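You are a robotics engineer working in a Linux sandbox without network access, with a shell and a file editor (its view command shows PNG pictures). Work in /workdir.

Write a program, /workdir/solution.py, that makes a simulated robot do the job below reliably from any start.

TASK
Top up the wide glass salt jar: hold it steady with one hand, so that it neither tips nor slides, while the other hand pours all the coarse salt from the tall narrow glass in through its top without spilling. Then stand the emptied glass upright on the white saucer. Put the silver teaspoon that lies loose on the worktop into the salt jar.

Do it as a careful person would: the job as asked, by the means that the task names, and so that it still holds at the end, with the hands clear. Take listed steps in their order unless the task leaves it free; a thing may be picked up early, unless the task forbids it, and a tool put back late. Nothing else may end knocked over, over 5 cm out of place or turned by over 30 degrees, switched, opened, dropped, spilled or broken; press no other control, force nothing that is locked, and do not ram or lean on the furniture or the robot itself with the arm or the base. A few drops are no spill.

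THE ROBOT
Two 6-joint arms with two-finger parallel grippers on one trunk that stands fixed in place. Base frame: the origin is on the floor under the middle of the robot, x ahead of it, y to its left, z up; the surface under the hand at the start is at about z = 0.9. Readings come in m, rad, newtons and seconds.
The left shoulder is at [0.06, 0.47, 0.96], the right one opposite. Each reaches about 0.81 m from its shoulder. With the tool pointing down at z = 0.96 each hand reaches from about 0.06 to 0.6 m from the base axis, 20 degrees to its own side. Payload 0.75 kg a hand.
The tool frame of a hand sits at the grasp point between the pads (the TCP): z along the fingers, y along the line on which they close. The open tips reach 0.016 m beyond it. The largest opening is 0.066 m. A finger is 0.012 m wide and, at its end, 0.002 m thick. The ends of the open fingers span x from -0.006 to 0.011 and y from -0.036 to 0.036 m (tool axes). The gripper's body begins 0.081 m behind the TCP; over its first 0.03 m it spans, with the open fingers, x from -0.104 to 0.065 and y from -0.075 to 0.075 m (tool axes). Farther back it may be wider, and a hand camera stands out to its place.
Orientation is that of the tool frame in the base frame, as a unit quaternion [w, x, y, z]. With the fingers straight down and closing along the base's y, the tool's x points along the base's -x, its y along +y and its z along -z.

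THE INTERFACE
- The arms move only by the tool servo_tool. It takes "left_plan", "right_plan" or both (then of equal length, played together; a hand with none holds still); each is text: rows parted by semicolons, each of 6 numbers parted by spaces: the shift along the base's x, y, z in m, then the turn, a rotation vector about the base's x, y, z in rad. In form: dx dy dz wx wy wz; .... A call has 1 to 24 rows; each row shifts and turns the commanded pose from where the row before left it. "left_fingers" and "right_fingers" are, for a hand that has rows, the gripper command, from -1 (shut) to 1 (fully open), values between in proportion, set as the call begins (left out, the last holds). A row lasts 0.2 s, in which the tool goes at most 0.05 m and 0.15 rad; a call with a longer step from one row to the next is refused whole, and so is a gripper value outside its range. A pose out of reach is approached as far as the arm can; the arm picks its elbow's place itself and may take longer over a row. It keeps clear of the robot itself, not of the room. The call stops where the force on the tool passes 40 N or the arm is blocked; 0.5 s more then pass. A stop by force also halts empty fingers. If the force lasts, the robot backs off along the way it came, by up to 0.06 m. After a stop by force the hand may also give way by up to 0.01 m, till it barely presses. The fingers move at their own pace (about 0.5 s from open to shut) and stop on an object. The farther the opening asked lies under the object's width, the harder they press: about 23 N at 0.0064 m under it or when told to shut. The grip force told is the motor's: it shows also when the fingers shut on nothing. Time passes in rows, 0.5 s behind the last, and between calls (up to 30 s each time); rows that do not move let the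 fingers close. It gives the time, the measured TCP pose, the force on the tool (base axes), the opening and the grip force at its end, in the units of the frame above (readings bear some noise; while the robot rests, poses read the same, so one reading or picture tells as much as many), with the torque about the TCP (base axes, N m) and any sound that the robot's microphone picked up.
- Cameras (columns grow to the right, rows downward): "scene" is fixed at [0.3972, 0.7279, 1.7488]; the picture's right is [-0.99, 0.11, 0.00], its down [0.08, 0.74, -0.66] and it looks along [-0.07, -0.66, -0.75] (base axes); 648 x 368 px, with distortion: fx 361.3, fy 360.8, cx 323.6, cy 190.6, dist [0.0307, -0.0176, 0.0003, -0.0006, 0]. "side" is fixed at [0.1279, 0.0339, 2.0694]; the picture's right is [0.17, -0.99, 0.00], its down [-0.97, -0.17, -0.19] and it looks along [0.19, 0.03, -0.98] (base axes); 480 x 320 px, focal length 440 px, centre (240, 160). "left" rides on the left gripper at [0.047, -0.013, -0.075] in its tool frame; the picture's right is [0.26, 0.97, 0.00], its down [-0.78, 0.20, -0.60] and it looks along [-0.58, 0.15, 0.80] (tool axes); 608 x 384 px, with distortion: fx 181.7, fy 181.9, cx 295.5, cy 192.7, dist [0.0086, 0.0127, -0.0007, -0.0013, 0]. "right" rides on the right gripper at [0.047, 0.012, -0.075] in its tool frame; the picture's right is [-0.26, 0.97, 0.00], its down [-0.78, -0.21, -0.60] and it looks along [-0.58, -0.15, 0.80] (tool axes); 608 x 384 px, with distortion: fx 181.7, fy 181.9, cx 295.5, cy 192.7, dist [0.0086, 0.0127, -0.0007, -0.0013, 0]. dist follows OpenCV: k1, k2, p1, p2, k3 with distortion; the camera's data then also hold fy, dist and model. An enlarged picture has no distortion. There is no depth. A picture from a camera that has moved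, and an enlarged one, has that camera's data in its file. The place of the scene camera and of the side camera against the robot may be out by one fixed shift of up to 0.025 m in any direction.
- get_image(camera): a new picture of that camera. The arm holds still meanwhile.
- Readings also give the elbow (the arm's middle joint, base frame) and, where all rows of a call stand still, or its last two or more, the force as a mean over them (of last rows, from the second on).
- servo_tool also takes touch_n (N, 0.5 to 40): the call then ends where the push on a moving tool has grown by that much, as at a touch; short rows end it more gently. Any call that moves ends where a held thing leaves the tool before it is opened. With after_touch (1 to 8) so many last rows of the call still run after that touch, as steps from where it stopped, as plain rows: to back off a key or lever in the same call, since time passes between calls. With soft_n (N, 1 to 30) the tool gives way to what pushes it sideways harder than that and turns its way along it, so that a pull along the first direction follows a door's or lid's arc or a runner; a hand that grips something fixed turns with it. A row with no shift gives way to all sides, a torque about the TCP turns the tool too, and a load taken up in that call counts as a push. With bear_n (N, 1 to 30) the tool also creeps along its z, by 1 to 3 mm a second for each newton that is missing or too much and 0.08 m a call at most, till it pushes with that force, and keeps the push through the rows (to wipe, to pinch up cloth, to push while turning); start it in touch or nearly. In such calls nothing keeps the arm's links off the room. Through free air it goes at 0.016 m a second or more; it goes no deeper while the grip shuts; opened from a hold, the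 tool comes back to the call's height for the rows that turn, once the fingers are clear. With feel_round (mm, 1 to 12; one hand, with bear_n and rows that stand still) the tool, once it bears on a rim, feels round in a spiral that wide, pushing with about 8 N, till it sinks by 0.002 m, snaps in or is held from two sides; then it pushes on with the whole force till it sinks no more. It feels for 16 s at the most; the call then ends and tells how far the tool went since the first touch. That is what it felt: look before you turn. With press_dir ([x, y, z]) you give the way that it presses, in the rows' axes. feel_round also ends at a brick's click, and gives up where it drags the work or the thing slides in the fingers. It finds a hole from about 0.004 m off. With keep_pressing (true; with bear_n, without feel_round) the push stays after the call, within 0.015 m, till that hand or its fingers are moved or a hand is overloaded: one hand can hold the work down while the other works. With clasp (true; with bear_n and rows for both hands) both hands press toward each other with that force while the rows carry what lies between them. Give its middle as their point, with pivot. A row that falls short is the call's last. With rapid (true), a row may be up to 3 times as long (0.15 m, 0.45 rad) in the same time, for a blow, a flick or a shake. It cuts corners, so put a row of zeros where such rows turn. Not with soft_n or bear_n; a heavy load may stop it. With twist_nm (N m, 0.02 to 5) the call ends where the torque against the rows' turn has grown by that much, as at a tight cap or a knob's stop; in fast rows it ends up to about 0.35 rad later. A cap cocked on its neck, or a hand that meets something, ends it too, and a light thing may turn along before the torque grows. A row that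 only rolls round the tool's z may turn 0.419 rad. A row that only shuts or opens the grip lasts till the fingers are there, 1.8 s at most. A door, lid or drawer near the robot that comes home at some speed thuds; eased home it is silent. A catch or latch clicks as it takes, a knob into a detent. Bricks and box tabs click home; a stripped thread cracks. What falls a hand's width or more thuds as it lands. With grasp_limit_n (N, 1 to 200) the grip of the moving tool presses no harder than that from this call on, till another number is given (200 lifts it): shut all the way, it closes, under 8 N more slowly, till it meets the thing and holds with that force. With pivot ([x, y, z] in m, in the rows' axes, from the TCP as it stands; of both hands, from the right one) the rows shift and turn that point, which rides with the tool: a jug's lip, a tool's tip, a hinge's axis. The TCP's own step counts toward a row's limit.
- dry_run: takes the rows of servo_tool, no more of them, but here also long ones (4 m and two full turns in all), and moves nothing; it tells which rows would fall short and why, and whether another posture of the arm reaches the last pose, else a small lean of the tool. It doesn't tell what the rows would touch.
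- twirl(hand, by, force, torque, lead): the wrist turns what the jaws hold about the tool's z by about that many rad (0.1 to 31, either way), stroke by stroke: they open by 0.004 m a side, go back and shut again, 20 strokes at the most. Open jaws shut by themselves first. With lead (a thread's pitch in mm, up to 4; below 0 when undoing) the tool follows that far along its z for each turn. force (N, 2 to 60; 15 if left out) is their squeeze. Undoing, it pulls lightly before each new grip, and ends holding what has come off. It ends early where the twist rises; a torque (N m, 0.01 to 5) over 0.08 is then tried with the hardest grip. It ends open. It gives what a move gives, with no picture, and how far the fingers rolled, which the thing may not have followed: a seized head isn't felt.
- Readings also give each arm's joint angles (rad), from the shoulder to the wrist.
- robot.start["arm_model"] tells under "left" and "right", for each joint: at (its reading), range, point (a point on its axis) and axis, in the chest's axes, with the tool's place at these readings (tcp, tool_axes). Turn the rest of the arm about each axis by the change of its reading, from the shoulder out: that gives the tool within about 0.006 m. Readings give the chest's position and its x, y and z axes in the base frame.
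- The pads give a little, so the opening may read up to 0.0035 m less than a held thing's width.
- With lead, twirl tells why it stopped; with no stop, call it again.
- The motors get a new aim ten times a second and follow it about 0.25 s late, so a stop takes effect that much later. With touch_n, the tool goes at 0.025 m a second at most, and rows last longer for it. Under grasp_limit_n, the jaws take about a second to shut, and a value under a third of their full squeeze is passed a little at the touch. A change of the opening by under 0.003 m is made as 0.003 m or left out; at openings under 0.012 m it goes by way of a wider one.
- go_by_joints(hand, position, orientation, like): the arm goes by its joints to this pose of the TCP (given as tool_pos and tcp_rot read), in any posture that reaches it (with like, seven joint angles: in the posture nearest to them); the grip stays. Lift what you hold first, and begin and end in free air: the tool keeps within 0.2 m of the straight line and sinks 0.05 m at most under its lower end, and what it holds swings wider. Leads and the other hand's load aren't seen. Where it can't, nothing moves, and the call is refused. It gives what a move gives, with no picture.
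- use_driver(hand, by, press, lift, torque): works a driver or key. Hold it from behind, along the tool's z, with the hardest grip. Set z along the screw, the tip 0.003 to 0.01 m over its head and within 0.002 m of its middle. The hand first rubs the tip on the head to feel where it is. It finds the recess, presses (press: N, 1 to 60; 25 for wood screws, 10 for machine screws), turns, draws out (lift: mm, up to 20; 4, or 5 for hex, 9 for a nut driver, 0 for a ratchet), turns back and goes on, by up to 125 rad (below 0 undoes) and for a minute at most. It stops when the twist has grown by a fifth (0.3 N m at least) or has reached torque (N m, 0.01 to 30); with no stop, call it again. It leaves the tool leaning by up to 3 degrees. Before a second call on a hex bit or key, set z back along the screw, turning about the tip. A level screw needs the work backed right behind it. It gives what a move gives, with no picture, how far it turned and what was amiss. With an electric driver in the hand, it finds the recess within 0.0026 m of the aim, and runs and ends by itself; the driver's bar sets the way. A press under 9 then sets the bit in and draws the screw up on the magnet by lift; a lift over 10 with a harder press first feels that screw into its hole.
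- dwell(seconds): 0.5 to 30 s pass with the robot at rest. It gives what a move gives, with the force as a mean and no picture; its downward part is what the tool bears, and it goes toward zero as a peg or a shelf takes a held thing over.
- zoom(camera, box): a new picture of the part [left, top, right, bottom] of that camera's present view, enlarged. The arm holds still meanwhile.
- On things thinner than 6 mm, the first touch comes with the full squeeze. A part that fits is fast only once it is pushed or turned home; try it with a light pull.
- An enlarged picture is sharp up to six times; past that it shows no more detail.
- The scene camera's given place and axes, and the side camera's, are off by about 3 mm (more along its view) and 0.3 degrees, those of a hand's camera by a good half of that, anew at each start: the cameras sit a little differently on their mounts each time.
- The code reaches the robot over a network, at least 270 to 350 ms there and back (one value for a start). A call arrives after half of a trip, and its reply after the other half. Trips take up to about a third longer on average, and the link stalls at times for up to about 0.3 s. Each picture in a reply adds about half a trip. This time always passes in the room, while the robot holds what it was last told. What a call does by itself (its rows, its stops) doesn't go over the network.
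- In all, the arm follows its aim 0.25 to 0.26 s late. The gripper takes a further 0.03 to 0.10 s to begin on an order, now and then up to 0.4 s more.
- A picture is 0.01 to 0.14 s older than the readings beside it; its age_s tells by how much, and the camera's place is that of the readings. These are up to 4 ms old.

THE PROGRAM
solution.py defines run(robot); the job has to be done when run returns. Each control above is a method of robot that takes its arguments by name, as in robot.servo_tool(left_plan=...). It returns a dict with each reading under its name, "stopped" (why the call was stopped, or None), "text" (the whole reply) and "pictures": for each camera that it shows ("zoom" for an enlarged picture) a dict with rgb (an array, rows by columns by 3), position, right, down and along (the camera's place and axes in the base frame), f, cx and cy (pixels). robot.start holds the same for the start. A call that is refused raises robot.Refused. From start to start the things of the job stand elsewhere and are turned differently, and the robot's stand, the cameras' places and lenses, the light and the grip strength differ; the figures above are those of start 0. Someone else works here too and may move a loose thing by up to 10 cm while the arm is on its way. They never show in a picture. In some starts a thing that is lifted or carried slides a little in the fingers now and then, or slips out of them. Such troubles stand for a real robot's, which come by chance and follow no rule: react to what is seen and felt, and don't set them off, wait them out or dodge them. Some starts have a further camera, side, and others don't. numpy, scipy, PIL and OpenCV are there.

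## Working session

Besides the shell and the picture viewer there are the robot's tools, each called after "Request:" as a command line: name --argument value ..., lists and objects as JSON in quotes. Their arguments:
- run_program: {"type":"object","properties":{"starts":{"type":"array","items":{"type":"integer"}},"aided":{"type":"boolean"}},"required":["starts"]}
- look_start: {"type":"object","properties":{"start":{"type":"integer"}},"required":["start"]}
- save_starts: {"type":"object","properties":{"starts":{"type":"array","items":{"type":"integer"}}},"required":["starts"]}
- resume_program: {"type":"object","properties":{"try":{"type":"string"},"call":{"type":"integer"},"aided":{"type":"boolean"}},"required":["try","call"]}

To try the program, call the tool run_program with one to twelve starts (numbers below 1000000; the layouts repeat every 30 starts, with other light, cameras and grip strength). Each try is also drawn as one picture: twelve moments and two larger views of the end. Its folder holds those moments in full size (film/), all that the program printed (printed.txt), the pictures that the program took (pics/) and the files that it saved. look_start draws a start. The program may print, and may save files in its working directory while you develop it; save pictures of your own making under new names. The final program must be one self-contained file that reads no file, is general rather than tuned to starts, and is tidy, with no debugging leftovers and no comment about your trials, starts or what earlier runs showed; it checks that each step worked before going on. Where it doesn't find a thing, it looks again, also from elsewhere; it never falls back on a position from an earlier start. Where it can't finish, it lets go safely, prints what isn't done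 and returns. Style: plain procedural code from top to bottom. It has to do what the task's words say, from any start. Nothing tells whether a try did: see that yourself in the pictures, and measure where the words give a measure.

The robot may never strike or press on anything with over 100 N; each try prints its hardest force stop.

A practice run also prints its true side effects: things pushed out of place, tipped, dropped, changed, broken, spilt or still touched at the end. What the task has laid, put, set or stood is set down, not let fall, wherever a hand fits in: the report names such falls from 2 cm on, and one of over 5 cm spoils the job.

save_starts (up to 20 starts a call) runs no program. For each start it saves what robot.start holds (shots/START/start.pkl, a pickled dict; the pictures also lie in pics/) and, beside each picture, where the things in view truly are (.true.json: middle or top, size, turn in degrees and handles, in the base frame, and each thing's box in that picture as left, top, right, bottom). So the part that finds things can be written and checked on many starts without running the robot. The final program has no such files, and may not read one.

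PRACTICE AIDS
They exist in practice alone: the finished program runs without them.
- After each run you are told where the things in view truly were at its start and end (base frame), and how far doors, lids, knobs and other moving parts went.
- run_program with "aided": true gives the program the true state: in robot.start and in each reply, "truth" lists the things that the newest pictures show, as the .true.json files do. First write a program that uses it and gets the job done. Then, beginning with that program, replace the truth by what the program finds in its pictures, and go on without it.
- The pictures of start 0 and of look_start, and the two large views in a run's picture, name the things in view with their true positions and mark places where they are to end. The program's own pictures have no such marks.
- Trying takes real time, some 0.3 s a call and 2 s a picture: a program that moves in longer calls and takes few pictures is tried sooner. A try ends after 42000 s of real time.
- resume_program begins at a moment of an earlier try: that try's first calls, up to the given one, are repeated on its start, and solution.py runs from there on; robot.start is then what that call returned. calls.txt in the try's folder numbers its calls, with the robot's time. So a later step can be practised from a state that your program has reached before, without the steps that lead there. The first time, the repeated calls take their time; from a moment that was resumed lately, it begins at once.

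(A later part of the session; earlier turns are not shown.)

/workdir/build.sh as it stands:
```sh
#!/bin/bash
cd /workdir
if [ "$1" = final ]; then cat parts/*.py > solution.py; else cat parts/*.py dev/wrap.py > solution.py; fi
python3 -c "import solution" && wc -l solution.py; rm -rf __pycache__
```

```bash
cd /workdir; cat parts/60_plan* parts/65_spoon*
```

```text
# ---------------------------------------------------------------- planning the pour

SIDE_GRASPS = ((6 * DEG, 0.077), (12 * DEG, 0.067), (18 * DEG, 0.057), (24 * DEG, 0.051))  # tool's pitch and height
GRASP_AHEAD = 0.004                         # the glass's axis lies this far beyond the TCP
STAND_OFF = 0.08                            # a hand pauses this far before what it takes
RIM_OPENING = 0.034
PINCH_RADIUS = 0.0565                       # fingers that shut here leave the jar in its place
HEADINGS = np.arange(-90, 150, 7.5) * DEG
NOBODY = (np.full((1, 3), 9.0), np.zeros(1))

# The pour: tilt of the glass, its lip's distance before the jar's axis and height over the jar's rim.
POUR = np.array([[1, 0.095, 0.032], [20, 0.078, 0.047], [40, 0.05, 0.056], [55, 0.033, 0.053], [70, 0.027, 0.042],
                 [85, 0.025, 0.03], [100, 0.024, 0.02], [115, 0.022, 0.016], [130, 0.02, 0.018],
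                 [141, 0.02, 0.02], [151, 0.02, 0.022]]) * [DEG, 1, 1]


def side_grip(pitch, height, roll=0.0):
    """Pose of the glass's foot in the frame of a tool that has taken it from the side."""
    axes = tool_axes(0.0, pitch, roll)
    return -height * axes[2] + [0, 0, GRASP_AHEAD], axes.T


def glass_balls(grip):
    rings = [np.c_[(radius - size) * heading_vector(np.arange(count) * 2 * np.pi / count) + height * UP, [size] * count]
             for radius, height, size, count in ((GLASS_FOOT, 0.006, 0.008, 6), (0.028, 0.035, 0.028, 1),
                                                 (0.029, 0.07, 0.029, 1), (0.03, 0.096, 0.03, 1),
                                                 (GLASS_RADIUS, 0.119, 0.008, 8))]
    balls = np.vstack(rings)
    return np.c_[carry_points(grip, balls[:, :3]), balls[:, 3]]


def tool_for(grip, place, axes):
    """The tool pose that brings a gripped thing to this pose."""
    tool = axes @ grip[1].T
    return place - tool @ grip[0], tool


def backed_off(pose, distance):
    return pose[0] - distance * pose[1][..., 2], pose[1]


def pour_poses(jar, heading, side, dip, short):
    """Poses of the glass as it rolls to one side about an axis that dips below `heading`.

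    The lip keeps `short` of the jar's middle, on the hand's side, which saves reach.
    """
    tilt, back, rise = POUR.T[:, :, None]
    roll = side * np.arccos((np.cos(tilt[:, 0]) - np.sin(dip)**2) / np.cos(dip)**2)
    axes = about(2, heading) @ about(1, dip) @ about(0, roll) @ about(1, -dip)
    mouth = axes[..., 2]
    toward = mouth * [1, 1, 0] / np.sin(tilt)
    lip = jar - back * toward + short[..., None] * (0.4 * toward - heading_vector(heading)) + (JAR_HEIGHT + rise) * UP
    return lip - GLASS_RADIUS * (np.cos(tilt) * toward - np.sin(tilt) * UP) - GLASS_HEIGHT * mouth, axes


def posture_distance(one, other):
    return np.nan_to_num((((one - other) * [1, 1, 1, 0.6, 0.5, 0.3])**2).sum(-1), nan=1e4)


def cheapest(options, limit):
    return min((option for option in options if option["cost"] < limit), key=lambda option: option["cost"], default=None)


def without(world, name):
    return {**world, "things": {key: thing for key, thing in world["things"].items() if key != name}}


def side_approaches(world, grip, foot):
    """Cost and posture, for each of HEADINGS, of the open right hand round a glass that stands at `foot`."""
    pose = tool_for(grip, foot, about(2, HEADINGS))
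    line = [backed_off(pose, distance)[0] for distance in np.linspace(0, STAND_OFF, 4)]
    joints = inverse(world["arm"]["right"], np.array(line), pose[1])
    cost = effort(without(world, "glass"), "right", joints, OPEN, other=NOBODY).max(0)
    return cost + 3 * posture_distance(joints[0], joints[-1]), joints[0]


def pour_options(world, grip, other=NOBODY):
    """Ways to pour with this grip, with their cost, the later way to the saucer included."""
    ways = combinations(HEADINGS, [-1, 1], np.array([-8, 0, 7, 13]) * DEG, [0, 0.014, 0.026])
    poses = pour_poses(world["things"]["jar"][0], *ways.T[:, :, None])
    joints = inverse(world["arm"]["right"], *tool_for(grip, *poses))
    cost = effort(without(world, "glass"), "right", joints, 2 * GLASS_FOOT, load=glass_balls(grip), other=other).max(1)
    cost += posture_distance(joints[:, 1:], joints[:, :-1]).sum(1) + (ways[:, 3] / 0.015)**2 + 1e4 * ~unbroken(joints)
    cost += 1.5 * over_edge(poses[0]).max(1)
    standing, at_saucer = side_approaches(world, grip, world["things"]["saucer"][0] + SAUCER_WELL * UP)
    cost += (standing + 0.2 * posture_distance(joints[:, :1], at_saucer)).min(1)
    return ways, joints, cost


def off_rim(pose, share=1):
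    """The pose from which the hand comes down on the jar's rim, or a share of the way to it."""
    return pose[0] + share * 0.027 * (UP - pose[1][..., 2]), pose[1]


def rim_holds(world):
    """Left-hand poses that pinch the jar's rim: azimuth on the rim, pose, and the way in as postures."""
    azimuth, sense, pitch, roll = combinations(np.arange(24) * 15 * DEG, [-1, 1],
                                               np.array([35, 45, 60, 75, 90]) * DEG, [0, np.pi]).T
    heading = azimuth + sense * np.pi / 2
    position = (world["things"]["jar"][0] + (JAR_HEIGHT - 0.004) * UP + PINCH_RADIUS * heading_vector(azimuth)
                + 0.008 * np.cos(pitch)[:, None] * heading_vector(heading))
    axes = tool_axes(heading, pitch, roll)
    joints = inverse(world["arm"]["left"], *off_rim((position, axes), np.array([0, 0.5, 1])[:, None, None]))
    cost = effort(world, "left", joints, 0.03, touching=["jar"], other=NOBODY).max(0) + np.cos(pitch)**2
    good = cost < 10
    return position[good], axes[good], joints[:, good], cost[good]


def choose_pour(world, options):
    """Of several ways to pour, the best one that leaves room for a hand on the rim."""
    position, axes, joints, hold_cost = rim_holds(world)
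    centres, radii = arm_balls(world["arm"]["left"], joints[0], 0.01)
    best = None
    for option in sorted(options, key=lambda option: option["cost"])[:60]:
        if option["cost"] > 30 or not len(position):
            break
        swept = arm_balls(world["arm"]["right"], option["postures"], OPEN, glass_balls(option["grip"]))
        gap = (ball_gaps(centres, *swept) - radii).min(-1)
        cost = option["cost"] + hold_cost + np.exp((0.02 - gap) / 0.008)
        if cost.min() < (best["cost"] if best else 30):
            best = {**option, "cost": cost.min(), "hold": (position[cost.argmin()], axes[cost.argmin()])}
    return best


def plan_hold(world):
    """The best pour with the glass as it is gripped, together with a hold of the jar; or None."""
    grip, now = world["grip"]["right"], true_joints(world, "right")
    return choose_pour(world, [{"cost": cost + 0.3 * posture_distance(joints[0], now), "grip": grip, "postures": joints}
                               for _, joints, cost in zip(*pour_options(world, grip))])


def plan_grasp(world):
    """The best grasp of the glass that also allows a pour and a hold of the jar; or None."""
    options = []
    for pitch, height in SIDE_GRASPS:
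        grip = side_grip(pitch, height)
        taking, at_glass = side_approaches(world, grip, world["things"]["glass"][0])
        for _, joints, cost in zip(*pour_options(world, grip)):
            total = cost + taking + 0.3 * posture_distance(joints[0], at_glass) - 5 * (pitch - 24 * DEG)
            options.append({"cost": total.min(), "grip": grip, "postures": joints,
                            "axes": about(2, HEADINGS[total.argmin()])})
    return choose_pour(world, options)


def plan_regrasp(world):
    """The best grasp of the emptied glass with which it can be stood on the saucer; or None."""
    options = []
    for pitch, height in SIDE_GRASPS:
        grip = side_grip(pitch, height)
        taking, _ = side_approaches(world, grip, world["things"]["glass"][0])
        placing, _ = side_approaches(world, grip, world["things"]["saucer"][0] + SAUCER_WELL * UP)
        options.append({"cost": taking.min() + placing.min(), "grip": grip, "axes": about(2, HEADINGS[taking.argmin()])})
    return cheapest(options, 30)


def plan_pour(world, stage=None):
    """The best way to pour and its postures; or None.  With `stage`, one that goes on from the present posture."""
    ways, joints, cost = pour_options(world, world["grip"]["right"], None)
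    apart = posture_distance(joints[:, stage or 0], true_joints(world, "right"))
    cost += 0.3 * apart if stage is None else np.where(apart < 0.1, 30 * apart, 1e4)
    if cost.min() < 40:
        return ways[cost.argmin()], joints[cost.argmin()]


def plan_glass_rest(world, grip, near):
    """An open spot near a place, on which the gripped glass can be stood and taken anew: its cost and place."""
    spots = combinations(np.arange(0.34, 0.59, 0.04), np.arange(-0.38, 0.07, 0.04), [TOP])
    spots = np.vstack([[np.clip(near[0], 0.34, 0.62), near[1], TOP], spots])
    for name, room in (("jar", 0.13), ("saucer", 0.11), ("spoon", 0.11)):
        if name in world["things"]:
            spots = spots[np.linalg.norm(spots - world["things"][name][0], axis=1) > room]
    cost = sum(side_approaches(world, each, spots[:, None])[0].min(1) for each in (grip, side_grip(*SIDE_GRASPS[-1])))
    cost += 30 * np.linalg.norm((spots - near)[:, :2], axis=1)
    return cost.min(), spots[cost.argmin()]


def mouth_raised(pose):
    """The pose to which the fallen glass is lifted first, so that the salt runs back to its foot."""
    return pose[0] + 0.03 * UP, from_rotvec(35 * DEG * np.cross(pose[1][..., 2], UP)) @ pose[1]


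def plan_righting(world):
    """The best grasp of the fallen glass with which it can be lifted and stood up; or None."""
    foot, axes = world["things"]["glass"]
    spun = axes @ about(2, np.arctan2(-axes[2, 1], -axes[2, 0]) + np.arange(-4, 5) * 8 * DEG)
    options = []
    for pitch, roll, height in combinations(np.arange(0, 57, 8) * DEG, [0, np.pi], [0.06, 0.075]):
        grip = side_grip(pitch, height, roll)
        pose, lifted = tool_for(grip, foot, spun), tool_for(grip, *mouth_raised((foot, spun)))
        joints = np.array([inverse(world["arm"]["right"], *each)
                           for each in (backed_off(pose, STAND_OFF), backed_off(pose, 0.04), pose, lifted)])
        cost = effort(without(world, "glass"), "right", joints, OPEN, other=NOBODY).max(0)
        cost += 3 * posture_distance(joints[1:], joints[:-1]).sum(0) + 5 * spun[:, 2, 1]**2 + 5 * (pitch - 0.5)**2
        if cost.min() < 40:
            options.append({"cost": cost.min() + 100 * (height - 0.06) + plan_glass_rest(world, grip, foot)[0],
                            "grip": grip, "axes": spun[cost.argmin()]})
    return cheapest(options, 45)


# ---------------------------------------------------------------- planning the spoon's way

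SPOON_OPENING = 0.03
AWKWARD = 20                                # a way into the jar that costs more calls for another grip
SALT_LEVEL = 0.02                           # the salt in the jar reaches at least this high
SPOON = np.array([[x, 0, 0.005, 0.006] for x in np.linspace(-0.062, 0.02, 9)]
                 + [[0.036, 0, 0.005, 0.011], [0.047, 0, 0.005, 0.014], [0.057, 0, 0.005, 0.011]])


def spoon_grip(along, lean, roll=0.0):
    """Pose of the spoon in the frame of a tool that pinches it `along` from its middle, with the tips on the worktop.

    The fingers lean toward the bowl, so that they reach lowest where the tapering handle is widest.
    """
    axes = tool_axes(0.0, np.pi / 2 - lean, roll)
    tips = np.array([[-0.006, 0, 0.016], [0.011, 0, 0.016]]) @ axes.T
    position = [along, 0, 0] - tips[tips[:, 2].argmin()]
    return -position @ axes, axes.T


def spoon_balls(grip):
    return np.c_[carry_points(grip, SPOON[:, :3]), SPOON[:, 3]]


def spoon_in_jar(jar, floor, heading, slope, twist):
    """Poses of the spoon with its bowl's tip on a level inside the jar, close to the wall."""
    axes = about(2, heading) @ about(1, slope) @ about(0, twist)
    tip = jar + 0.04 * heading_vector(heading) + floor[:, None] * UP
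    return tip - axes @ [SPOON_LENGTH / 2, 0, 0.004], axes


def best_way_in(world, grip):
    """The best way to lay the gripped spoon on the salt: its cost, and the tool's pose over the jar and in it."""
    floor, heading, slope, twist = combinations(SALT_LEVEL + np.array([0, 0.012, 0.03]), np.arange(24) * 15 * DEG,
                                                np.array([35, 45, 55, 65]) * DEG, np.arange(-2, 3) * 20 * DEG).T
    position, axes = tool_for(grip, *spoon_in_jar(world["things"]["jar"][0], floor, heading, slope, twist))
    line = position + np.linspace(0, JAR_HEIGHT + 0.025 - floor, 5)[..., None] * UP
    cost = effort(world, "left", inverse(world["arm"]["left"], line, axes), 0.02, load=spoon_balls(grip)).max(0)
    cost += 4 * (slope - 35 * DEG) + twist**2 + 200 * (floor - SALT_LEVEL)
    best = cost.argmin()
    return cost[best], (line[-1, best], axes[best]), (position[best], axes[best])


def spoon_approaches(world, grip, pose, margin=0.008):
    """Cost of the left hand's way down to a spoon that lies at each pose."""
    position, axes = tool_for(grip, *pose)
    joints = inverse(world["arm"]["left"], position + np.array([0, 0.03, 0.06])[:, None, None] * UP, axes)
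    return effort(world, "left", joints, SPOON_OPENING, margin, touching=["worktop"]).max(0)


def plan_spoon(world):
    """The best grip on the spoon, if possible one with which it can be laid into the jar; or None."""
    options = []
    for along, lean, roll in combinations([-0.04, -0.022, 0], np.array([4, 15, 30, 45]) * DEG, [0, np.pi]):
        grip = spoon_grip(along, lean, roll)
        cost = spoon_approaches(world, grip, world["things"]["spoon"])[0]
        if cost < 15:
            options.append((cost + lean**2 + 20 * along + min(best_way_in(world, grip)[0], AWKWARD), grip))
    return min(options, key=lambda option: option[0], default=(0, None))[1]


def plan_spoon_rest(world):
    """The tool pose that lays the gripped spoon down in the open, where it is easy to take again."""
    spots = standing(combinations(np.arange(0.34, 0.55, 0.04), np.arange(0, 0.41, 0.04), np.arange(12) * 30 * DEG))
    grip = world["grip"]["left"]
    position, axes = tool_for(grip, *spots)
    cost = spoon_approaches(world, grip, spots) + spoon_approaches(world, spoon_grip(-0.04, 15 * DEG), spots, 0.03)
    cost += 5 * np.linalg.norm(position - tool_pose(world, "left")[0], axis=1)
    for name in set(TUBES) & set(world["things"]):
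        cost += 1e3 * (np.linalg.norm(spots[0] - world["things"][name][0], axis=1) < TUBES[name][1] + 0.1)
    return position[cost.argmin()], axes[cost.argmin()]
```

```bash
cd /workdir; cat parts/70_see* parts/75_survey*
```

```text
# ---------------------------------------------------------------- finding things by their outlines

# Round things: radius and height of the lower and of the upper edge.
PROFILES = {"jar": (0.0605, 0.002, JAR_RADIUS, 0.118), "glass": (GLASS_FOOT, 0, 0.0305, GLASS_HEIGHT),
            "saucer": (SAUCER_RADIUS, 0.012, SAUCER_RADIUS, SAUCER_HEIGHT)}
# One side of the spoon, from the handle's end to the bowl's tip: the edge's place, and its slope outward.
SPOON_EDGE = np.array([[-0.0675, 0, 0.003, 180], [-0.064, 0.005, 0.003, 120], [-0.055, 0.0068, 0.003, 90],
                       [-0.04, 0.006, 0.004, 90], [-0.025, 0.005, 0.004, 90], [-0.01, 0.0042, 0.004, 90],
                       [0.005, 0.0035, 0.005, 90], [0.017, 0.0032, 0.006, 90], [0.029, 0.009, 0.008, 135],
                       [0.036, 0.013, 0.008, 110], [0.045, 0.014, 0.008, 88], [0.054, 0.0122, 0.008, 70],
                       [0.062, 0.008, 0.008, 50], [0.0675, 0, 0.008, 0]]) * [1, 1, 1, DEG]


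def outline(name, eye, grow):
    """Points in order round a thing's outline, grown by `grow`, as seen from `eye`; all in the thing's frame."""
    if name == "spoon":
        side = SPOON_EDGE[:, :3] + grow * heading_vector(SPOON_EDGE[:, 3])
        side[:, 1] = np.maximum(side[:, 1], 0)
        return np.vstack([side, side[-2:0:-1] * [1, -1, 1]])
    foot, low, rim, high = PROFILES[name]
    edge = np.arccos(np.minimum(rim / np.hypot(eye[..., :1], eye[..., 1:2]), 1))
    arc, wide, up = np.linspace(-1, 1, 11), np.linspace(-1, 1, 17), np.linspace(0, 1, 10)[1:-1]
    bottom = np.where(eye[..., 2:] > low, edge * arc, np.pi - (np.pi - edge) * arc)
    top = np.where(eye[..., 2:] > high, np.pi + (np.pi - edge) * wide, -edge * wide)
    azimuth = np.concatenate([bottom, edge + 0 * up, top, -edge + 0 * up], -1) + np.arctan2(eye[..., 1:2], eye[..., :1])
    share = np.r_[0 * arc, up, np.ones(17), up[::-1]][:, None]
    return ((foot + grow + share * (rim - foot)) * heading_vector(azimuth)
            + (low + share * (high - low) + (2 * share - 1) * grow / 2) * UP)


def eye_of(camera, poses):
    """The camera's place in the frame of each pose."""
    return np.einsum("...i,...ij->...j", camera[0] - poses[0], poses[1])


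def visible_part(world, shot, name):
    """Mask of the pixels of a shot that show neither an arm nor the jar or the glass, unless that is the thing named."""
    if "open" not in shot:
        shot["open"] = open_view(world, shot)
    mask, camera = shot["open"].copy(), camera_pose(world, shot)
    for other in {"jar", "glass"} & set(world["things"]) - {name}:
        pose = world["things"][other]
        pixels = to_pixels(shot, camera, carry_points(pose, outline(other, eye_of(camera, pose), 0.002)))
        if pixels.min() > -1e3:
            cv2.fillConvexPoly(mask, np.rint(pixels).astype(np.int32), 0)
    return mask


def outline_fit(world, shots, name, poses, reach):
    """For each pose, how clearly the shots show the thing lighter than its surroundings: up to 1."""
    total, seen = 0, 0.25
    for shot in shots:
        camera, visible = camera_pose(world, shot), visible_part(world, shot, name)
        blur = 0.45 * reach * shot["focal"][0] / max(np.linalg.norm(poses[0].mean(0) - camera[0]), 0.08)
        light = cv2.GaussianBlur(shot["light"] + 8 * (name == "glass") * shot["green"], (0, 0), max(blur, 0.4))
        inner, outer = (carry_points(poses, outline(name, eye_of(camera, poses), grow)).astype(np.float32)
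                        for grow in (-reach, reach))
        rays = outer - camera[0].astype(np.float32)
        behind = camera[0][:2] + rays[..., :2] * (TOP - camera[0][2]) / np.minimum(rays[..., 2:], -1e-3)
        rays /= np.linalg.norm(rays, axis=-1, keepdims=True)
        weight = np.linalg.norm(np.roll(rays, 1, -2) - np.roll(rays, -1, -2), axis=-1)
        weight *= np.where((np.abs(behind - [0.48, 0]) < [0.26, 0.5]).all(-1), 1, 0.3) / weight.sum(-1, keepdims=True)
        inner, outer = to_pixels(shot, camera, inner), to_pixels(shot, camera, outer)
        weight *= sample(visible, inner) * sample(visible, outer)
        total = total + (weight * np.tanh((sample(light, inner) - sample(light, outer)) / 0.5)).sum(-1)
        seen = seen + weight.sum(-1)
    return total / seen


def glass_fit(world, shot, poses, reach):
    """For each pose, how clearly a close shot shows the glass's green outline and its rim: up to 1."""
    camera, reach = camera_pose(world, shot), max(reach, 0.0022)
    eye = eye_of(camera, poses)
    image = cv2.GaussianBlur(np.dstack([shot["light"] / 0.08, shot["green"] / 0.012]), (0, 0),
                             2 * reach * shot["focal"][0])

    def beside(loop, side):
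        """Lightness and greenness outside (1), on (0) or inside (-1) a closed line."""
        normal = np.cross(np.roll(loop, 1, -2) - np.roll(loop, -1, -2), loop - eye[..., None, :])
        points = loop + side * reach * normal / (np.linalg.norm(normal, axis=-1, keepdims=True) + 1e-9)
        return sample(image, to_pixels(shot, camera, carry_points(poses, points).astype(np.float32)))

    inside, outside = (beside(outline("glass", eye, -0.0015), side)[..., 1] for side in (-1, 1))
    weight = np.repeat([1, 0.3, 1], [19, 17, 8]) * (inside != 0) * (outside != 0)
    wall = (weight * np.tanh(inside - outside)).sum(-1) / (0.8 * weight.sum(-1) + 6.5)
    rim = 0.0295 * heading_vector(np.arange(32) * 2 * np.pi / 32) + 0.1235 * UP
    ridge = np.maximum(np.tanh(beside(rim, 0) - np.maximum(beside(rim, -1), beside(rim, 1))), -0.2)
    return 0.55 * wall + ridge.mean(-2) @ [0.2, 0.25]


def rim_fit(world, shot, poses, reach):
    """For each pose, how clearly a close shot shows the jar's rim as a light ring: up to 1."""
    camera, visible = camera_pose(world, shot), visible_part(world, shot, "jar")
    light = cv2.GaussianBlur(shot["light"], (0, 0), 4 * reach * shot["focal"][0])
    circle, middle = heading_vector(np.arange(72) * 5 * DEG), JAR_RADIUS - JAR_WALL / 2
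    inside, on, outside = (to_pixels(shot, camera, carry_points(poses, radius * circle + 0.118 * UP))
                           for radius in middle + np.array([-1, 0, 1]) * (JAR_WALL / 2 + max(reach, 0.0015)))
    weight = sample(visible, inside) * sample(visible, outside)
    inside, on, outside = (sample(light, pixels) for pixels in (inside, on, outside))
    ridge = 0.6 * np.tanh((on - outside) / 0.3) + 0.4 * np.tanh((on - inside) / 0.15)
    return (weight * ridge).sum(-1) / (weight.sum(-1) + 15)


def standing(settings, height=TOP):
    """Poses of things that stand or lie at (x, y, heading)."""
    return settings * [1, 1, 0] + height * UP, about(2, settings[..., 2])


def fallen(settings):
    """Poses of the glass on its side, with its middle at (x, y) and its mouth toward the heading."""
    middle, axes = standing(settings, TOP + 0.028)
    axes = axes @ about(1, 88 * DEG)
    return middle - GLASS_HEIGHT / 2 * axes[..., 2], axes


def has_fallen(world, name):
    return name in world["things"] and world["things"][name][1][2, 2] < 0.5


def heading_of(axes):
    return np.arctan2(axes[1, 0], axes[0, 0])


def refine(score, setting, steps):
    """Climb to the best setting within about three `steps`; return it with its score."""
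    grid = combinations(*[step * np.arange(-2, 3) if step else [0] for step in steps])
    for scale in (1, 0.5, 0.25, 0.1):
        settings = setting + scale * grid
        setting = settings[score(settings, max(scale * steps[0], 0.001)).argmax()]
    return setting, score(setting[None], 0.003)[0]


def best_of(score, settings, steps, reach):
    """Refine the best few settings that lie apart; return the winner with its score."""
    scores, found = score(settings, reach), []
    for _ in range(4):
        best = settings[scores.argmax()]
        found.append(refine(score, best, steps))
        scores[(np.abs(settings - best) <= 6 * np.array(steps)).all(1)] = -1
    return max(found, key=lambda result: result[1])


def search(world, shots, name, low, high, posed=standing):
    """The best fitting pose of a thing in a rectangle of the worktop, and its fit."""
    def fit(settings, reach):
        return outline_fit(world, shots, name, posed(settings), reach)

    def lone_fit(settings, reach):
        """A light strip that runs on beyond either end is no spoon."""
        along = 0.11 * heading_vector(settings[:, 2])
        beyond = np.maximum(fit(settings + along, reach), fit(settings - along, reach))
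        return fit(settings, reach) - np.maximum(beyond, 0)

    lying = name == "spoon" or posed is fallen
    headings = np.arange(30 if lying else 1) * 12 * DEG
    settings = combinations(*(np.arange(a, b, 0.01) for a, b in zip(low, high)), headings)
    for other in set(TUBES) & set(world["things"]) - {name}:
        if {name, other} != {"glass", "saucer"} and not has_fallen(world, other):
            apart = np.linalg.norm(settings[:, :2] - world["things"][other][0][:2], axis=1)
            settings = settings[apart > TUBES[other][1] + TUBES.get(name, (0, 0))[1] - 0.015]
    rough = np.concatenate([fit(part, 0.008) for part in np.array_split(settings, len(settings) // 8000 + 1)])
    setting, score = best_of(lone_fit if name == "spoon" else fit, settings[rough.argsort()[-1500:]],
                             [0.004, 0.004, 0.08 * lying], 0.008)
    return posed(setting), score


# ---------------------------------------------------------------- looking round

# Where the left hand looks at the worktop from (position; heading, pitch, roll); the right one mirrors it.
VIEWPOINTS = (((0.26, 0.08, 1.14), (25, 20, -160)), ((0.28, -0.03, 1.12), (-40, 20, 135)),
              ((0.29, -0.07, 1.13), (-95, 20, -30)), ((0.27, 0.02, 1.11), (-115, 65, -165)),
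              ((0.47, 0.42, 1.12), (-95, 45, -10)))
LOOKOUTS = (((0.25, 0.36, 1.13), (0, 85, 0)), ((0.28, 0.1, 1.13), (-40, 85, 0)), ((0.45, 0.26, 1.13), (-70, 80, 0)))
WATCHING = ((0.42, 0.2, 1.12), (-95, 70, 0))
PARKED = ((0.07, 0.21, 1.07), (-88, 65, 0))
FOUND, SEEN = 0.48, 0.3                     # least fit of an outline: in a search, and in one close look


def go_to_viewpoint(robot, world, hand, viewpoint):
    mirror = 1 if hand == "left" else -1
    axes = tool_axes(*(np.array(viewpoint[1]) * [mirror, 1, mirror] * DEG))
    return travel(robot, world, hand, (np.array(viewpoint[0]) * [1, mirror, 1], axes))


def snap(robot, world, camera):
    return make_shot(world, camera, robot.get_image(camera=camera)["pictures"][camera])


def zoom_on(robot, world, camera, points):
    """An enlarged shot by a fixed camera that takes in these points; None if they are out of its view."""
    whole = world["overview"][camera]
    pixels = to_pixels(whole, camera_pose(world, whole), np.asarray(points))
    size = whole["light"].shape[::-1]
    low, high = np.clip(pixels.min(0), 0, size), np.clip(pixels.max(0), 0, size)
    if (high - low).min() >= 12:
        box = [int(value) for value in np.r_[low, high]]
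        return make_shot(world, camera, robot.zoom(camera=camera, box=box)["pictures"]["zoom"])


def picture_worktop(robot, world):
    """Shots of the worktop in strips, by each fixed camera."""
    strips = [combinations([0.24, 0.72], [y - 0.18, y + 0.18], [TOP]) for y in (-0.34, 0.02, 0.38)]
    return {camera: [shot for shot in (zoom_on(robot, world, camera, strip) for strip in strips) if shot]
            for camera in world["overview"]}


def tour(robot, world, viewpoints):
    """Shots by one hand after the other; both end parked."""
    shots = []
    for hand in HANDS:
        shots += [snap(robot, world, hand) for viewpoint in viewpoints if go_to_viewpoint(robot, world, hand, viewpoint)]
        go_to_viewpoint(robot, world, hand, PARKED)
    return shots


def locate(world, shots, name, low, high):
    """Search a rectangle of the worktop for a thing, and note its pose if it shows.  A handled glass may lie."""
    ways = (standing, fallen) if name == "glass" and "right" in world["grip"] else (standing,)
    pose, fit = max((search(world, shots, name, low, high, posed) for posed in ways), key=lambda found: found[1])
    if fit > FOUND:
        world["things"][name] = pose


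def find_things(world, shots):
    """Search the whole worktop for the loose things; those that don't show are dropped from the list."""
    names = [name for name in ("saucer", "jar", "glass", "spoon") if name in world["loose"]]
    for name in names:
        world["things"].pop(name, None)
    for name in names:
        locate(world, shots, name, (0.22, -0.52), (0.72, 0.54))


def survey(robot, world):
    """Picture the worktop with every camera, calibrate arms and cameras by that, and find the things."""
    shots = tour(robot, world, VIEWPOINTS + (LOOKOUTS if world["survey"] else ()))
    world["survey"], world["tied"] = picture_worktop(robot, world), []
    calibrate(world, shots + (world["survey"]["scene"] if len(world["survey"]) > 1 else []), (44, 10, 4))
    if any(sum(bool(shot["ties"]) for shot in shots if shot["camera"] == hand) < 3 for hand in HANDS):
        return False
    shots += sum(world["survey"].values(), [])
    find_things(world, shots)
    if not world["loose"] <= set(world["things"]):
        return False
    map_clutter(world, shots)
    return True


def has_moved(before, after):
    return np.linalg.norm((after[0] - before[0])[:2]) > 0.012 or np.trace(after[1].T @ before[1]) < 2.96


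def shows(world, shots, name):
    """Whether shots show a thing in the place where it is taken to be."""
    place, axes = world["things"][name]
    return outline_fit(world, shots, name, (place[None], axes[None]), 0.004)[0] > FOUND


def look_round(robot, world, hands=()):
    """Look whether the loose things are still in their places, and follow those that were moved."""
    corners = np.vstack([thing + combinations([-0.16, 0.16], [-0.16, 0.16], [0, 0.12])
                         for thing, _ in world["things"].values()])
    shots = [snap(robot, world, hand) for hand in hands]
    shots += [shot for shot in (zoom_on(robot, world, camera, corners) for camera in world["overview"]) if shot]
    for name in sorted(world["loose"] & set(world["things"])):
        if not shows(world, shots, name):
            place, axes = world["things"][name]
            locate(world, shots, name, place[:2] - 0.13, place[:2] + 0.13)
            if name != "spoon" and axes[2, 2] > 0.5 and not has_fallen(world, name):
                world["things"][name] = world["things"][name][0], axes
    return shots


def still_there(robot, world, name):
    """Look round with all cameras; True if they show this thing where it was."""
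    before = world["things"][name]
    return shows(world, look_round(robot, world, HANDS), name) and not has_moved(before, world["things"][name])


def close_look(world, shot, name):
    """Set a thing's pose by a hand's camera alone, which is free of the arm's errors.

    False if it isn't there, or if it is the fallen glass and lies the other way round.
    """
    (place, axes), lies = world["things"][name], has_fallen(world, name)
    to_middle = GLASS_HEIGHT / 2 * axes[:, 2] * lies

    def poses(settings):
        turn = about(2, settings[..., 2])
        return place + settings * [1, 1, 0] + to_middle - turn @ to_middle, turn @ axes

    def fit(settings, reach):
        if name == "spoon":
            return outline_fit(world, [shot], name, poses(settings), reach)
        return (glass_fit if name == "glass" else rim_fit)(world, shot, poses(settings), reach)

    nearby, turns = np.arange(-6, 7) * 0.002, np.array([-5, 0, 5, 175, 180, 185] if lies else [0]) * DEG
    setting, score = best_of(fit, combinations(nearby, nearby, turns),
                             [0.001, 0.001, 0.03 * (lies or name == "spoon")], 0.004)
    if score > SEEN:
        world["things"][name] = poses(setting)
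    return score > SEEN and abs(setting[2]) < np.pi / 2
```

```bash
cd /workdir; cat parts/80_job* parts/85_spoonjob* dev/wrap.py
```

```text
# ---------------------------------------------------------------- taking and leaving things

GRIPPED = {"glass": (0.044, 0.062), "spoon": (0.0005, 0.017), "jar": (0.002, 0.018)}    # the fingers' opening


def holds(world, hand, name):
    return world["holding"][hand] == name and GRIPPED[name][0] < world["opening"][hand] < GRIPPED[name][1]


def held_pose(world, hand):
    """Pose of the thing that a hand has gripped."""
    position, axes = tool_pose(world, hand)
    return position + axes @ world["grip"][hand][0], axes @ world["grip"][hand][1]


def note_grip(world, hand, pose):
    """Note that the thing in a hand is at this pose."""
    position, axes = tool_pose(world, hand)
    grip = (pose[0] - position) @ axes, axes.T @ pose[1]
    world["grip"][hand] = grip
    world["load"][hand] = glass_balls(grip) if world["holding"][hand] == "glass" else spoon_balls(grip)


def come_to(robot, world, hand, name, pose):
    """Bring a hand to a pose close before a thing; False unless the thing is still there."""
    before = world["things"][name]
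    if not travel(robot, world, hand, pose):
        return False
    world["way out"][hand] = pose
    shots = look_round(robot, world, [hand])
    return not has_moved(before, world["things"][name]) and close_look(world, shots[0], name)


def grip_thing(robot, world, hand, name):
    """Shut the fingers on the glass or the spoon, which that brings midway between them."""
    set_fingers(robot, world, hand, 0)
    place, axes = world["things"][name]
    across = np.cross(UP, np.cross(tool_pose(world, hand)[1][:, 1], UP))
    world["holding"][hand] = name
    note_grip(world, hand, (place + across * (across @ (tool_pose(world, hand)[0] - place)), axes))
    if not holds(world, hand, name):
        return False
    del world["things"][name]
    return True


def let_go(robot, world, hand):
    """Open the fingers and draw the hand straight back."""
    name = world["holding"][hand]
    if name:
        set_fingers(robot, world, hand, {"glass": OPEN, "jar": RIM_OPENING, "spoon": 0.024}[name])
    world["holding"][hand], world["load"][hand] = None, NO_LOAD
    if hand in world["way out"]:
        go_straight(robot, world, hand, world["way out"].pop(hand), 0.3)


# ---------------------------------------------------------------- the glass and the jar

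def take_glass(robot, world, plan):
    """Grip the glass from the side."""
    def grasp(distance):
        return backed_off(tool_for(plan["grip"], *world["things"]["glass"]), distance)

    if plan is None:
        return False
    world["things"]["glass"] = world["things"]["glass"][0], plan["axes"]
    set_fingers(robot, world, "right", OPEN)
    if not come_to(robot, world, "right", "glass", grasp(STAND_OFF)):
        return False
    return (go_straight(robot, world, "right", grasp(0.05), within=0.003)
            and close_look(world, snap(robot, world, "right"), "glass")
            and go_straight(robot, world, "right", grasp(0.025), 0.2, 0.0025)
            and go_straight(robot, world, "right", grasp(0), 0.2, 0.003)
            and close_look(world, snap(robot, world, "right"), "glass")
            and settle(robot, world, "right", grasp(0), 0.003)
            and grip_thing(robot, world, "right", "glass"))


def grip_height(world):
    """How far above its foot the glass is gripped."""
    place, axes = world["grip"]["right"]
    return -place @ axes[:, 2]


def well_gripped(world):
    return holds(world, "right", "glass") and grip_height(world) < 0.095


def see_grip(world, shot):
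    """Note how a shot shows the glass in the fingers, where it may have slid along its axis or swung."""
    (place, axes), height = held_pose(world, "right"), grip_height(world)

    def poses(settings):
        swung = axes @ about(1, settings[..., 3]) @ about(0, settings[..., 4])
        pinch = place + (settings[..., :3] * [1, 1, 0] + height * UP) @ axes.T
        return pinch - swung[..., 2] * (height + settings[..., 2:3]), swung

    def fit(settings, reach):
        doubt = np.minimum(np.linalg.norm(settings * [4, 4, 4, 0.2, 0.2], axis=-1), 0.12)
        return glass_fit(world, shot, poses(settings), reach) - doubt

    settings = combinations(np.arange(-11, 8) * 0.003, [0], np.arange(-0.021, GLASS_HEIGHT + 0.01 - height, 0.003),
                            np.arange(-11, 12) * 4 * DEG, [0])
    setting, score = best_of(fit, settings, [0.001, 0.0005, 0.001, 0.02, 0.012], 0.004)
    if score > SEEN:
        note_grip(world, "right", poses(setting))


def check_grip(robot, world):
    """Look how the glass sits in the fingers; return the shot, or None if the glass is gone."""
    shot = snap(robot, world, "right")
    if holds(world, "right", "glass"):
        see_grip(world, shot)
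        return shot


def shows_salt(world, shot):
    """Whether the lower part of the held glass is filled with grains, whose edges run in all directions."""
    points = carry_points(held_pose(world, "right"),
                          combinations(np.linspace(-0.02, 0.02, 80), [-0.008], np.linspace(0.013, 0.037, 48))[:, [1, 0, 2]])
    patch = sample(cv2.GaussianBlur(shot["light"], (0, 0), 1), to_pixels(shot, camera_pose(world, shot), points))
    across, along = np.gradient(patch.reshape(80, 48))
    strength, direction = np.tanh(np.hypot(across, along) / 0.015)**2, 2 * np.arctan2(across, along)
    edges, cosine, sine = (cv2.GaussianBlur(strength * part, (0, 0), 6) for part in (1, np.cos(direction), np.sin(direction)))
    return np.percentile(edges - np.hypot(cosine, sine), 20) > 0.5


def carry_glass(robot, world, foot, heading):
    """Carry the glass till it is upright with its foot at this place; False if it slides or slips out on the way."""
    def postures(settings):
        axes = about(2, settings[..., 3]) @ about(1, settings[..., 4]) @ about(0, settings[..., 5])
        return inverse(arm, *tool_for(world["grip"]["right"], settings[..., :3], axes))

    def goes_along(path):
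        length = rows_needed(steps_between(arm, path)).sum()
        return all(follow(robot, world, "right", stretch, 0.5) and check_grip(robot, world)
                   and abs(grip_height(world) - height) < 0.015
                   for stretch in np.array_split(path[1:], min(int(length / 1.5) + 1, len(path) - 1)))

    arm, height = world["arm"]["right"], grip_height(world)
    world["way out"].pop("right", None)
    lacking = TOP + 0.022 - held_pose(world, "right")[0][2]
    if lacking > 0.004 and not (go_straight(robot, world, "right", raised(tool_pose(world, "right"), lacking), within=0.01)
                                and check_grip(robot, world)):
        return False
    place, axes = held_pose(world, "right")
    path = find_route(world, "right", np.r_[place, Rotation.from_matrix(axes).as_euler("ZYX")], np.r_[foot, heading, 0, 0],
                      postures, np.array([0.08, 0.08, 0.1, 0.3, 0.2, 0]))
    if path is None:
        path = route_to(world, "right", tool_for(world["grip"]["right"], foot, about(2, heading)))
    return path is not None and goes_along(path)


def hold_jar(robot, world):
    """Pinch the jar's rim with the left hand, where that leaves room for the pour."""
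    plan = plan_hold(world)
    if plan is None:
        return False
    offset, axes = plan["hold"][0] - world["things"]["jar"][0], plan["hold"][1]

    def hold(share):
        return off_rim((world["things"]["jar"][0] + offset, axes), share)

    set_fingers(robot, world, "left", RIM_OPENING)
    if not (come_to(robot, world, "left", "jar", hold(1))
            and go_straight(robot, world, "left", hold(0.55), 0.25, 0.003)
            and close_look(world, snap(robot, world, "left"), "jar")
            and go_straight(robot, world, "left", hold(0), 0.2, 0.0025)
            and relax(robot, world, "left")):
        return False
    world["holding"]["left"] = "jar"
    set_fingers(robot, world, "left", 0, force=10)
    return holds(world, "left", "jar") and close_look(world, snap(robot, world, "left"), "jar")


def tip_glass(robot, world):
    """Tip the glass over the jar, aiming anew at each pause, and bring it upright again; True if that emptied it."""
    path, stage, emptied = None, 0, False
    for goal, pace in ((1, 0.5), (3, 0.5), (5, 0.5), (7, 0.15), (8, 0.15), (10, 0.25), (10, 0.25)):
        plan = plan_pour(world, stage)
        if plan is None or not holds(world, "left", "jar"):
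            break
        path = plan[1]
        shot = follow(robot, world, "right", path[stage:goal + 1], pace) and check_grip(robot, world)
        if not (shot and well_gripped(world)):
            break
        stage = goal
        emptied = emptied or (stage == len(POUR) - 1 and not shows_salt(world, shot))
    if path is not None and well_gripped(world):
        tilt = np.arccos(held_pose(world, "right")[1][2, 2])
        follow(robot, world, "right", path[:max(1, np.searchsorted(POUR[:, 0], tilt))][::-1], 0.5)
    return emptied


def pour_salt(robot, world):
    """Take the glass, hold the jar, and pour till the glass is empty."""
    if not (holds(world, "right", "glass") or take_glass(robot, world, plan_grasp(world))):
        return False
    plan = (holds(world, "left", "jar") or hold_jar(robot, world)) and plan_pour(world)
    if not plan:
        return False
    foot = pour_poses(world["things"]["jar"][0], *plan[0][:, None])[0][0]
    if not (carry_glass(robot, world, foot, plan[0][0]) and tip_glass(robot, world)):
        return False
    world["poured"] = True
    let_go(robot, world, "left")
    return True


def bring_glass_over(robot, world, foot):
    """Carry the glass till it hangs over a place to stand; return its heading there, or None."""
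    cost, joints = side_approaches(world, world["grip"]["right"], foot)
    best = (cost + 0.3 * posture_distance(joints, true_joints(world, "right"))).argmin()
    if cost[best] < 40 and carry_glass(robot, world, foot + 0.035 * UP, HEADINGS[best]):
        return HEADINGS[best]


def lower_glass(robot, world, foot, heading):
    """Lower the glass, which hangs over this place, till it stands."""
    pose = tool_for(world["grip"]["right"], foot, about(2, heading))
    return (go_straight(robot, world, "right", raised(pose, 0.025), within=0.0025)
            and sink_to_touch(robot, world, "right", pose, 0.01))


def leave_glass(robot, world, foot, heading):
    """Let go of the standing glass and draw the hand back."""
    world["things"]["glass"] = standing(np.r_[held_pose(world, "right")[0][:2], heading], foot[2])
    world["way out"]["right"] = backed_off(tool_pose(world, "right"), STAND_OFF)
    let_go(robot, world, "right")


def set_glass_down(robot, world):
    """Stand the gripped glass on an open part of the worktop."""
    _, foot = plan_glass_rest(world, world["grip"]["right"], held_pose(world, "right")[0])
    heading = bring_glass_over(robot, world, foot)
    if heading is not None and lower_glass(robot, world, foot, heading):
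        leave_glass(robot, world, foot, heading)


def right_glass(robot, world):
    """Pick up the fallen glass, mouth first, and stand it on the worktop."""
    if take_glass(robot, world, plan_righting(world)):
        lifted = tool_for(world["grip"]["right"], *mouth_raised(held_pose(world, "right")))
        if go_straight(robot, world, "right", lifted, 0.25) and check_grip(robot, world):
            set_glass_down(robot, world)


def glass_stands(robot, world):
    """Whether the glass just let go shows upright in its place, from where the hand is or else from higher up."""
    position, axes = tool_pose(world, "right")
    return close_look(world, snap(robot, world, "right"), "glass") or (
        go_straight(robot, world, "right", (position + 0.06 * UP, axes @ about(1, 20 * DEG)))
        and close_look(world, snap(robot, world, "right"), "glass"))


def stand_glass(robot, world):
    """Stand the emptied glass on the saucer."""
    go_to_viewpoint(robot, world, "left", WATCHING)
    if not (holds(world, "right", "glass") or take_glass(robot, world, plan_regrasp(world))):
        return False
    look_round(robot, world, ["left"])
    well = world["things"]["saucer"][0] + SAUCER_WELL * UP
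    heading = bring_glass_over(robot, world, well)
    if heading is None or not (still_there(robot, world, "saucer") and lower_glass(robot, world, well, heading)
                               and still_there(robot, world, "saucer")):
        return False
    leave_glass(robot, world, well, heading)
    if not glass_stands(robot, world) or np.linalg.norm(world["things"]["glass"][0] - well) > 0.02:
        return False
    world["loose"] -= {"glass", "saucer"}
    go_to_viewpoint(robot, world, "right", PARKED)
    return True


# ---------------------------------------------------------------- the spoon

def take_spoon(robot, world):
    """Pinch the spoon's handle and lift it."""
    grip = plan_spoon(world)
    if grip is None:
        return False

    def grasp(height):
        return raised(tool_for(grip, *world["things"]["spoon"]), height)

    set_fingers(robot, world, "left", SPOON_OPENING)
    if not (come_to(robot, world, "left", "spoon", grasp(0.05))
            and go_straight(robot, world, "left", grasp(0.02), within=0.0025)
            and close_look(world, snap(robot, world, "left"), "spoon")
            and sink_to_touch(robot, world, "left", grasp(0), 0.007)
            and grip_thing(robot, world, "left", "spoon")):
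        return False
    return go_straight(robot, world, "left", world["way out"].pop("left"), 0.25) and holds(world, "left", "spoon")


def set_spoon_down(robot, world):
    """Lay the gripped spoon on an open part of the worktop."""
    pose = plan_spoon_rest(world)
    if travel(robot, world, "left", raised(pose, 0.05)) and sink_to_touch(robot, world, "left", pose, 0.012):
        place, axes = held_pose(world, "left")
        world["things"]["spoon"] = standing(np.r_[place[:2], heading_of(axes)])
        world["way out"]["left"] = raised(pose, 0.05)
        let_go(robot, world, "left")


def lay_spoon_in(robot, world):
    """Take the spoon, anew if the first grip is awkward, and lay it on the salt in the jar."""
    if not (holds(world, "left", "spoon") or take_spoon(robot, world)):
        return False
    cost, over, inside = best_way_in(world, world["grip"]["left"])
    if cost > AWKWARD + 2:
        set_spoon_down(robot, world)
        return False
    if not (travel(robot, world, "left", over) and still_there(robot, world, "jar")
            and settle(robot, world, "left", over, 0.003)):
        return False
    world["way out"]["left"] = over
    if not (go_straight(robot, world, "left", raised(inside, 0.03), 0.3, 0.004)
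            and go_straight(robot, world, "left", inside, 0.12) and holds(world, "left", "spoon")):
        return False
    world["things"]["spoon"] = held_pose(world, "left")
    let_go(robot, world, "left")
    return True


def last_seen_in_jar(world):
    things = world["things"]
    return "spoon" in things and np.linalg.norm((things["spoon"][0] - things["jar"][0])[:2]) < JAR_RADIUS - JAR_WALL


def put_spoon(robot, world):
    """Put the spoon into the jar, and see that it has not landed beside it."""
    if not (last_seen_in_jar(world) or lay_spoon_in(robot, world)):
        return False
    go_to_viewpoint(robot, world, "left", WATCHING)
    look_round(robot, world, ["left"])
    go_to_viewpoint(robot, world, "left", PARKED)
    look_round(robot, world)
    return last_seen_in_jar(world)


# ---------------------------------------------------------------- the job

ATTEMPTS = 7


def draw_back(robot, world):
    """Draw away each hand that holds nothing or is in the jar; True if a thing has slipped out of one."""
    slipped = False
    for hand in HANDS:
        name = world["holding"][hand]
        if name and holds(world, hand, name):
            if name == "spoon" and hand in world["way out"]:
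                go_straight(robot, world, hand, world["way out"].pop(hand))
            continue
        if name and name not in world["things"]:
            place, axes = held_pose(world, hand)
            world["things"][name] = standing(np.r_[place[:2], heading_of(axes)])
            world["way out"].setdefault(hand, backed_off(tool_pose(world, hand), STAND_OFF))
            slipped = True
        let_go(robot, world, hand)
    return slipped


def empty_hands(robot, world):
    """Set the glass or the spoon down on the worktop, and let go of the jar."""
    if holds(world, "right", "glass"):
        set_glass_down(robot, world)
    if holds(world, "left", "spoon"):
        set_spoon_down(robot, world)
    if world["holding"]["left"] == "jar":
        let_go(robot, world, "left")
        go_to_viewpoint(robot, world, "left", PARKED)
    draw_back(robot, world)


def recover(robot, world, thorough):
    """After a step went wrong: draw back, look again, and stand up the glass if it has fallen.

    If `thorough`, or if a thing has slipped out, the whole worktop is searched with empty hands.
    """
    thorough = draw_back(robot, world) or thorough
    if thorough or not (well_gripped(world) or holds(world, "left", "spoon")):
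        empty_hands(robot, world)
    if thorough and not any(world["holding"].values()):
        shots = tour(robot, world, LOOKOUTS)
        find_things(world, shots + sum(picture_worktop(robot, world).values(), []))
    elif world["things"]:
        look_round(robot, world, HANDS)
    if has_fallen(world, "glass"):
        right_glass(robot, world)


def new_world(start):
    world = {"arm": {hand: read_arm(start, hand) for hand in HANDS}, "joints": {}, "opening": {}, "push": {},
             "sag": dict.fromkeys(HANDS, SAG), "calibration": np.zeros(len(CALIBRATION_SPREAD)), "survey": {},
             "things": {}, "loose": {"jar", "glass", "saucer", "spoon"}, "clutter": clutter_distances(True),
             "holding": dict.fromkeys(HANDS), "load": dict.fromkeys(HANDS, NO_LOAD),
             "poured": False, "stop": "", "grip": {}, "way out": {}}
    take_readings(world, start)
    world["aim"] = dict(world["joints"])
    world["overview"] = {camera: make_shot(world, camera, picture)
                         for camera, picture in start["pictures"].items() if camera not in HANDS}
    return world


def carry_out(robot, world, step, needs):
    """Try a step till it has worked; False if it doesn't."""
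    for attempt in range(ATTEMPTS):
        try:
            if attempt and step is not survey:
                recover(robot, world, thorough=attempt % 3 == 0)
            at_hand = set(world["things"]) | set(world["holding"].values())
            if set(needs) <= at_hand and not has_fallen(world, "glass") and step(robot, world):
                return True
        except robot.Refused as refusal:
            print("A call was refused:", refusal)
    return False


def run(robot):
    world = new_world(robot.start)
    steps = [(survey, (), "find the jar, the glass, the saucer and the teaspoon"),
             (pour_salt, ("glass", "jar", "saucer"), "pour the salt into the jar"),
             (stand_glass, ("glass", "saucer"), "stand the glass on the saucer"),
             (put_spoon, ("spoon", "jar"), "put the teaspoon into the jar")]
    while steps and carry_out(robot, world, *steps[0][:2]):
        steps.pop(0)
    if steps:
        draw_back(robot, world)
        empty_hands(robot, world)
        for hand in HANDS:
            if not world["holding"][hand]:
                go_to_viewpoint(robot, world, hand, PARKED)
        print("Not done:", "; ".join(step[2] for step in steps))
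    else:
        print("Done: the salt is in the jar, the glass on the saucer and the teaspoon in the jar.")


# ================= dev wrapper
import pickle, time, traceback
LOG = []
WORLD = []
NO_SIDE = False
_new_world = new_world
def new_world(start):
    if NO_SIDE: start = {**start, 'pictures': {k: v for k, v in start['pictures'].items() if k != 'side'}}
    w = _new_world(start); WORLD.append(w); return w
def _snapshot():
    if not WORLD: return {}
    w = WORLD[0]
    return {k: (dict(w[k]) if isinstance(w[k], dict) else w[k]) for k in ('calibration', 'aim', 'things', 'sag', 'load', 'grip', 'holding') if k in w}
def mark(*a):
    LOG.append(('mark', {'text': ' '.join(str(x) for x in a)}, {}, _snapshot()))
class Proxy:
    def __init__(self, robot):
        self.robot = robot; self.start = robot.start; self.Refused = robot.Refused
        LOG.append(('start', {}, robot.start, {}))
    def __getattr__(self, name):
        def call(**k):
            r = getattr(self.robot, name)(**k)
            LOG.append((name, k, r, _snapshot()))
            if r.get('stopped') or 'out of reach' in r.get('text', ''): print('  [%d] STOP %s %s' % (len(LOG) - 1, r.get('stopped'), r['text'][:100].replace('\n', ' ')))
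            return r
        return call
def _traced(name, show=lambda a, r: r, loud=lambda r: False):
    f = globals()[name]
    def g(*a, **k):
        r = f(*a, **k)
        if name != 'follow' or not r: mark(name, *[x for x in a if isinstance(x, str)], '->', show(a, r))
        if loud(r): print('  [%d] %s' % (len(LOG) - 1, LOG[-1][1]['text']))
        return r
    globals()[name] = g
for _n in ('take_glass', 'hold_jar', 'come_to', 'carry_glass', 'lower_glass', 'take_spoon', 'sink_to_touch', 'travel', 'close_look', 'tip_glass', 'grip_thing', 'survey', 'pour_salt', 'stand_glass', 'put_spoon', 'still_there', 'follow'):
    _traced(_n, loud=lambda r: not r)
for _n in ('set_fingers', 'shows_salt', 'recover', 'set_spoon_down', 'set_glass_down', 'right_glass'):
    _traced(_n)
_traced('search', lambda a, r: '%s %s %.2f' % (np.round(r[0][0], 4), np.round(r[0][1][:, 2], 2), r[1]))
_traced('best_of', lambda a, r: '%s %.2f' % (np.round(r[0] * 1000).astype(int), r[1]))
_traced('plan_grasp', lambda a, r: r and '%.1f h%.0f pitch %.0f' % (r['cost'], heading_of(r['axes']) / DEG, np.arcsin(-r['grip'][1][2, 2]) / DEG), lambda r: r is None)
_traced('plan_hold', lambda a, r: r and '%.1f' % r['cost'], lambda r: r is None)
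_traced('plan_pour', lambda a, r: r and str(np.round(r[0] / [DEG, 1, DEG, 0.001])), lambda r: r is None)
_traced('plan_spoon', lambda a, r: r is not None, lambda r: r is None)
_run = run
def run(robot):
    try:
        _run(Proxy(robot))
    except Exception:
        traceback.print_exc()
    mark('end')
    pickle.dump(LOG, open('log.pkl', 'wb'))
_traced('plan_righting', lambda a, r: r and '%.1f' % r['cost'], lambda r: True)
```

```bash
cd /workdir; ./build.sh; ls runs | tail -20; df -h /workdir | tail -1; du -sh runs
```

```text
1702 solution.py
015_start0
015_start19
015_start2
015_start21
015_start4
015_start8
016_start19
017_start19
018_start19
019_start19
020_start10
020_start11
020_start12
020_start14
020_start15
020_start16
020_start7
020_start9
021_start12
022_start12
/dev/vda        252G  3.9G   78G   5% /
2.2G	runs
```

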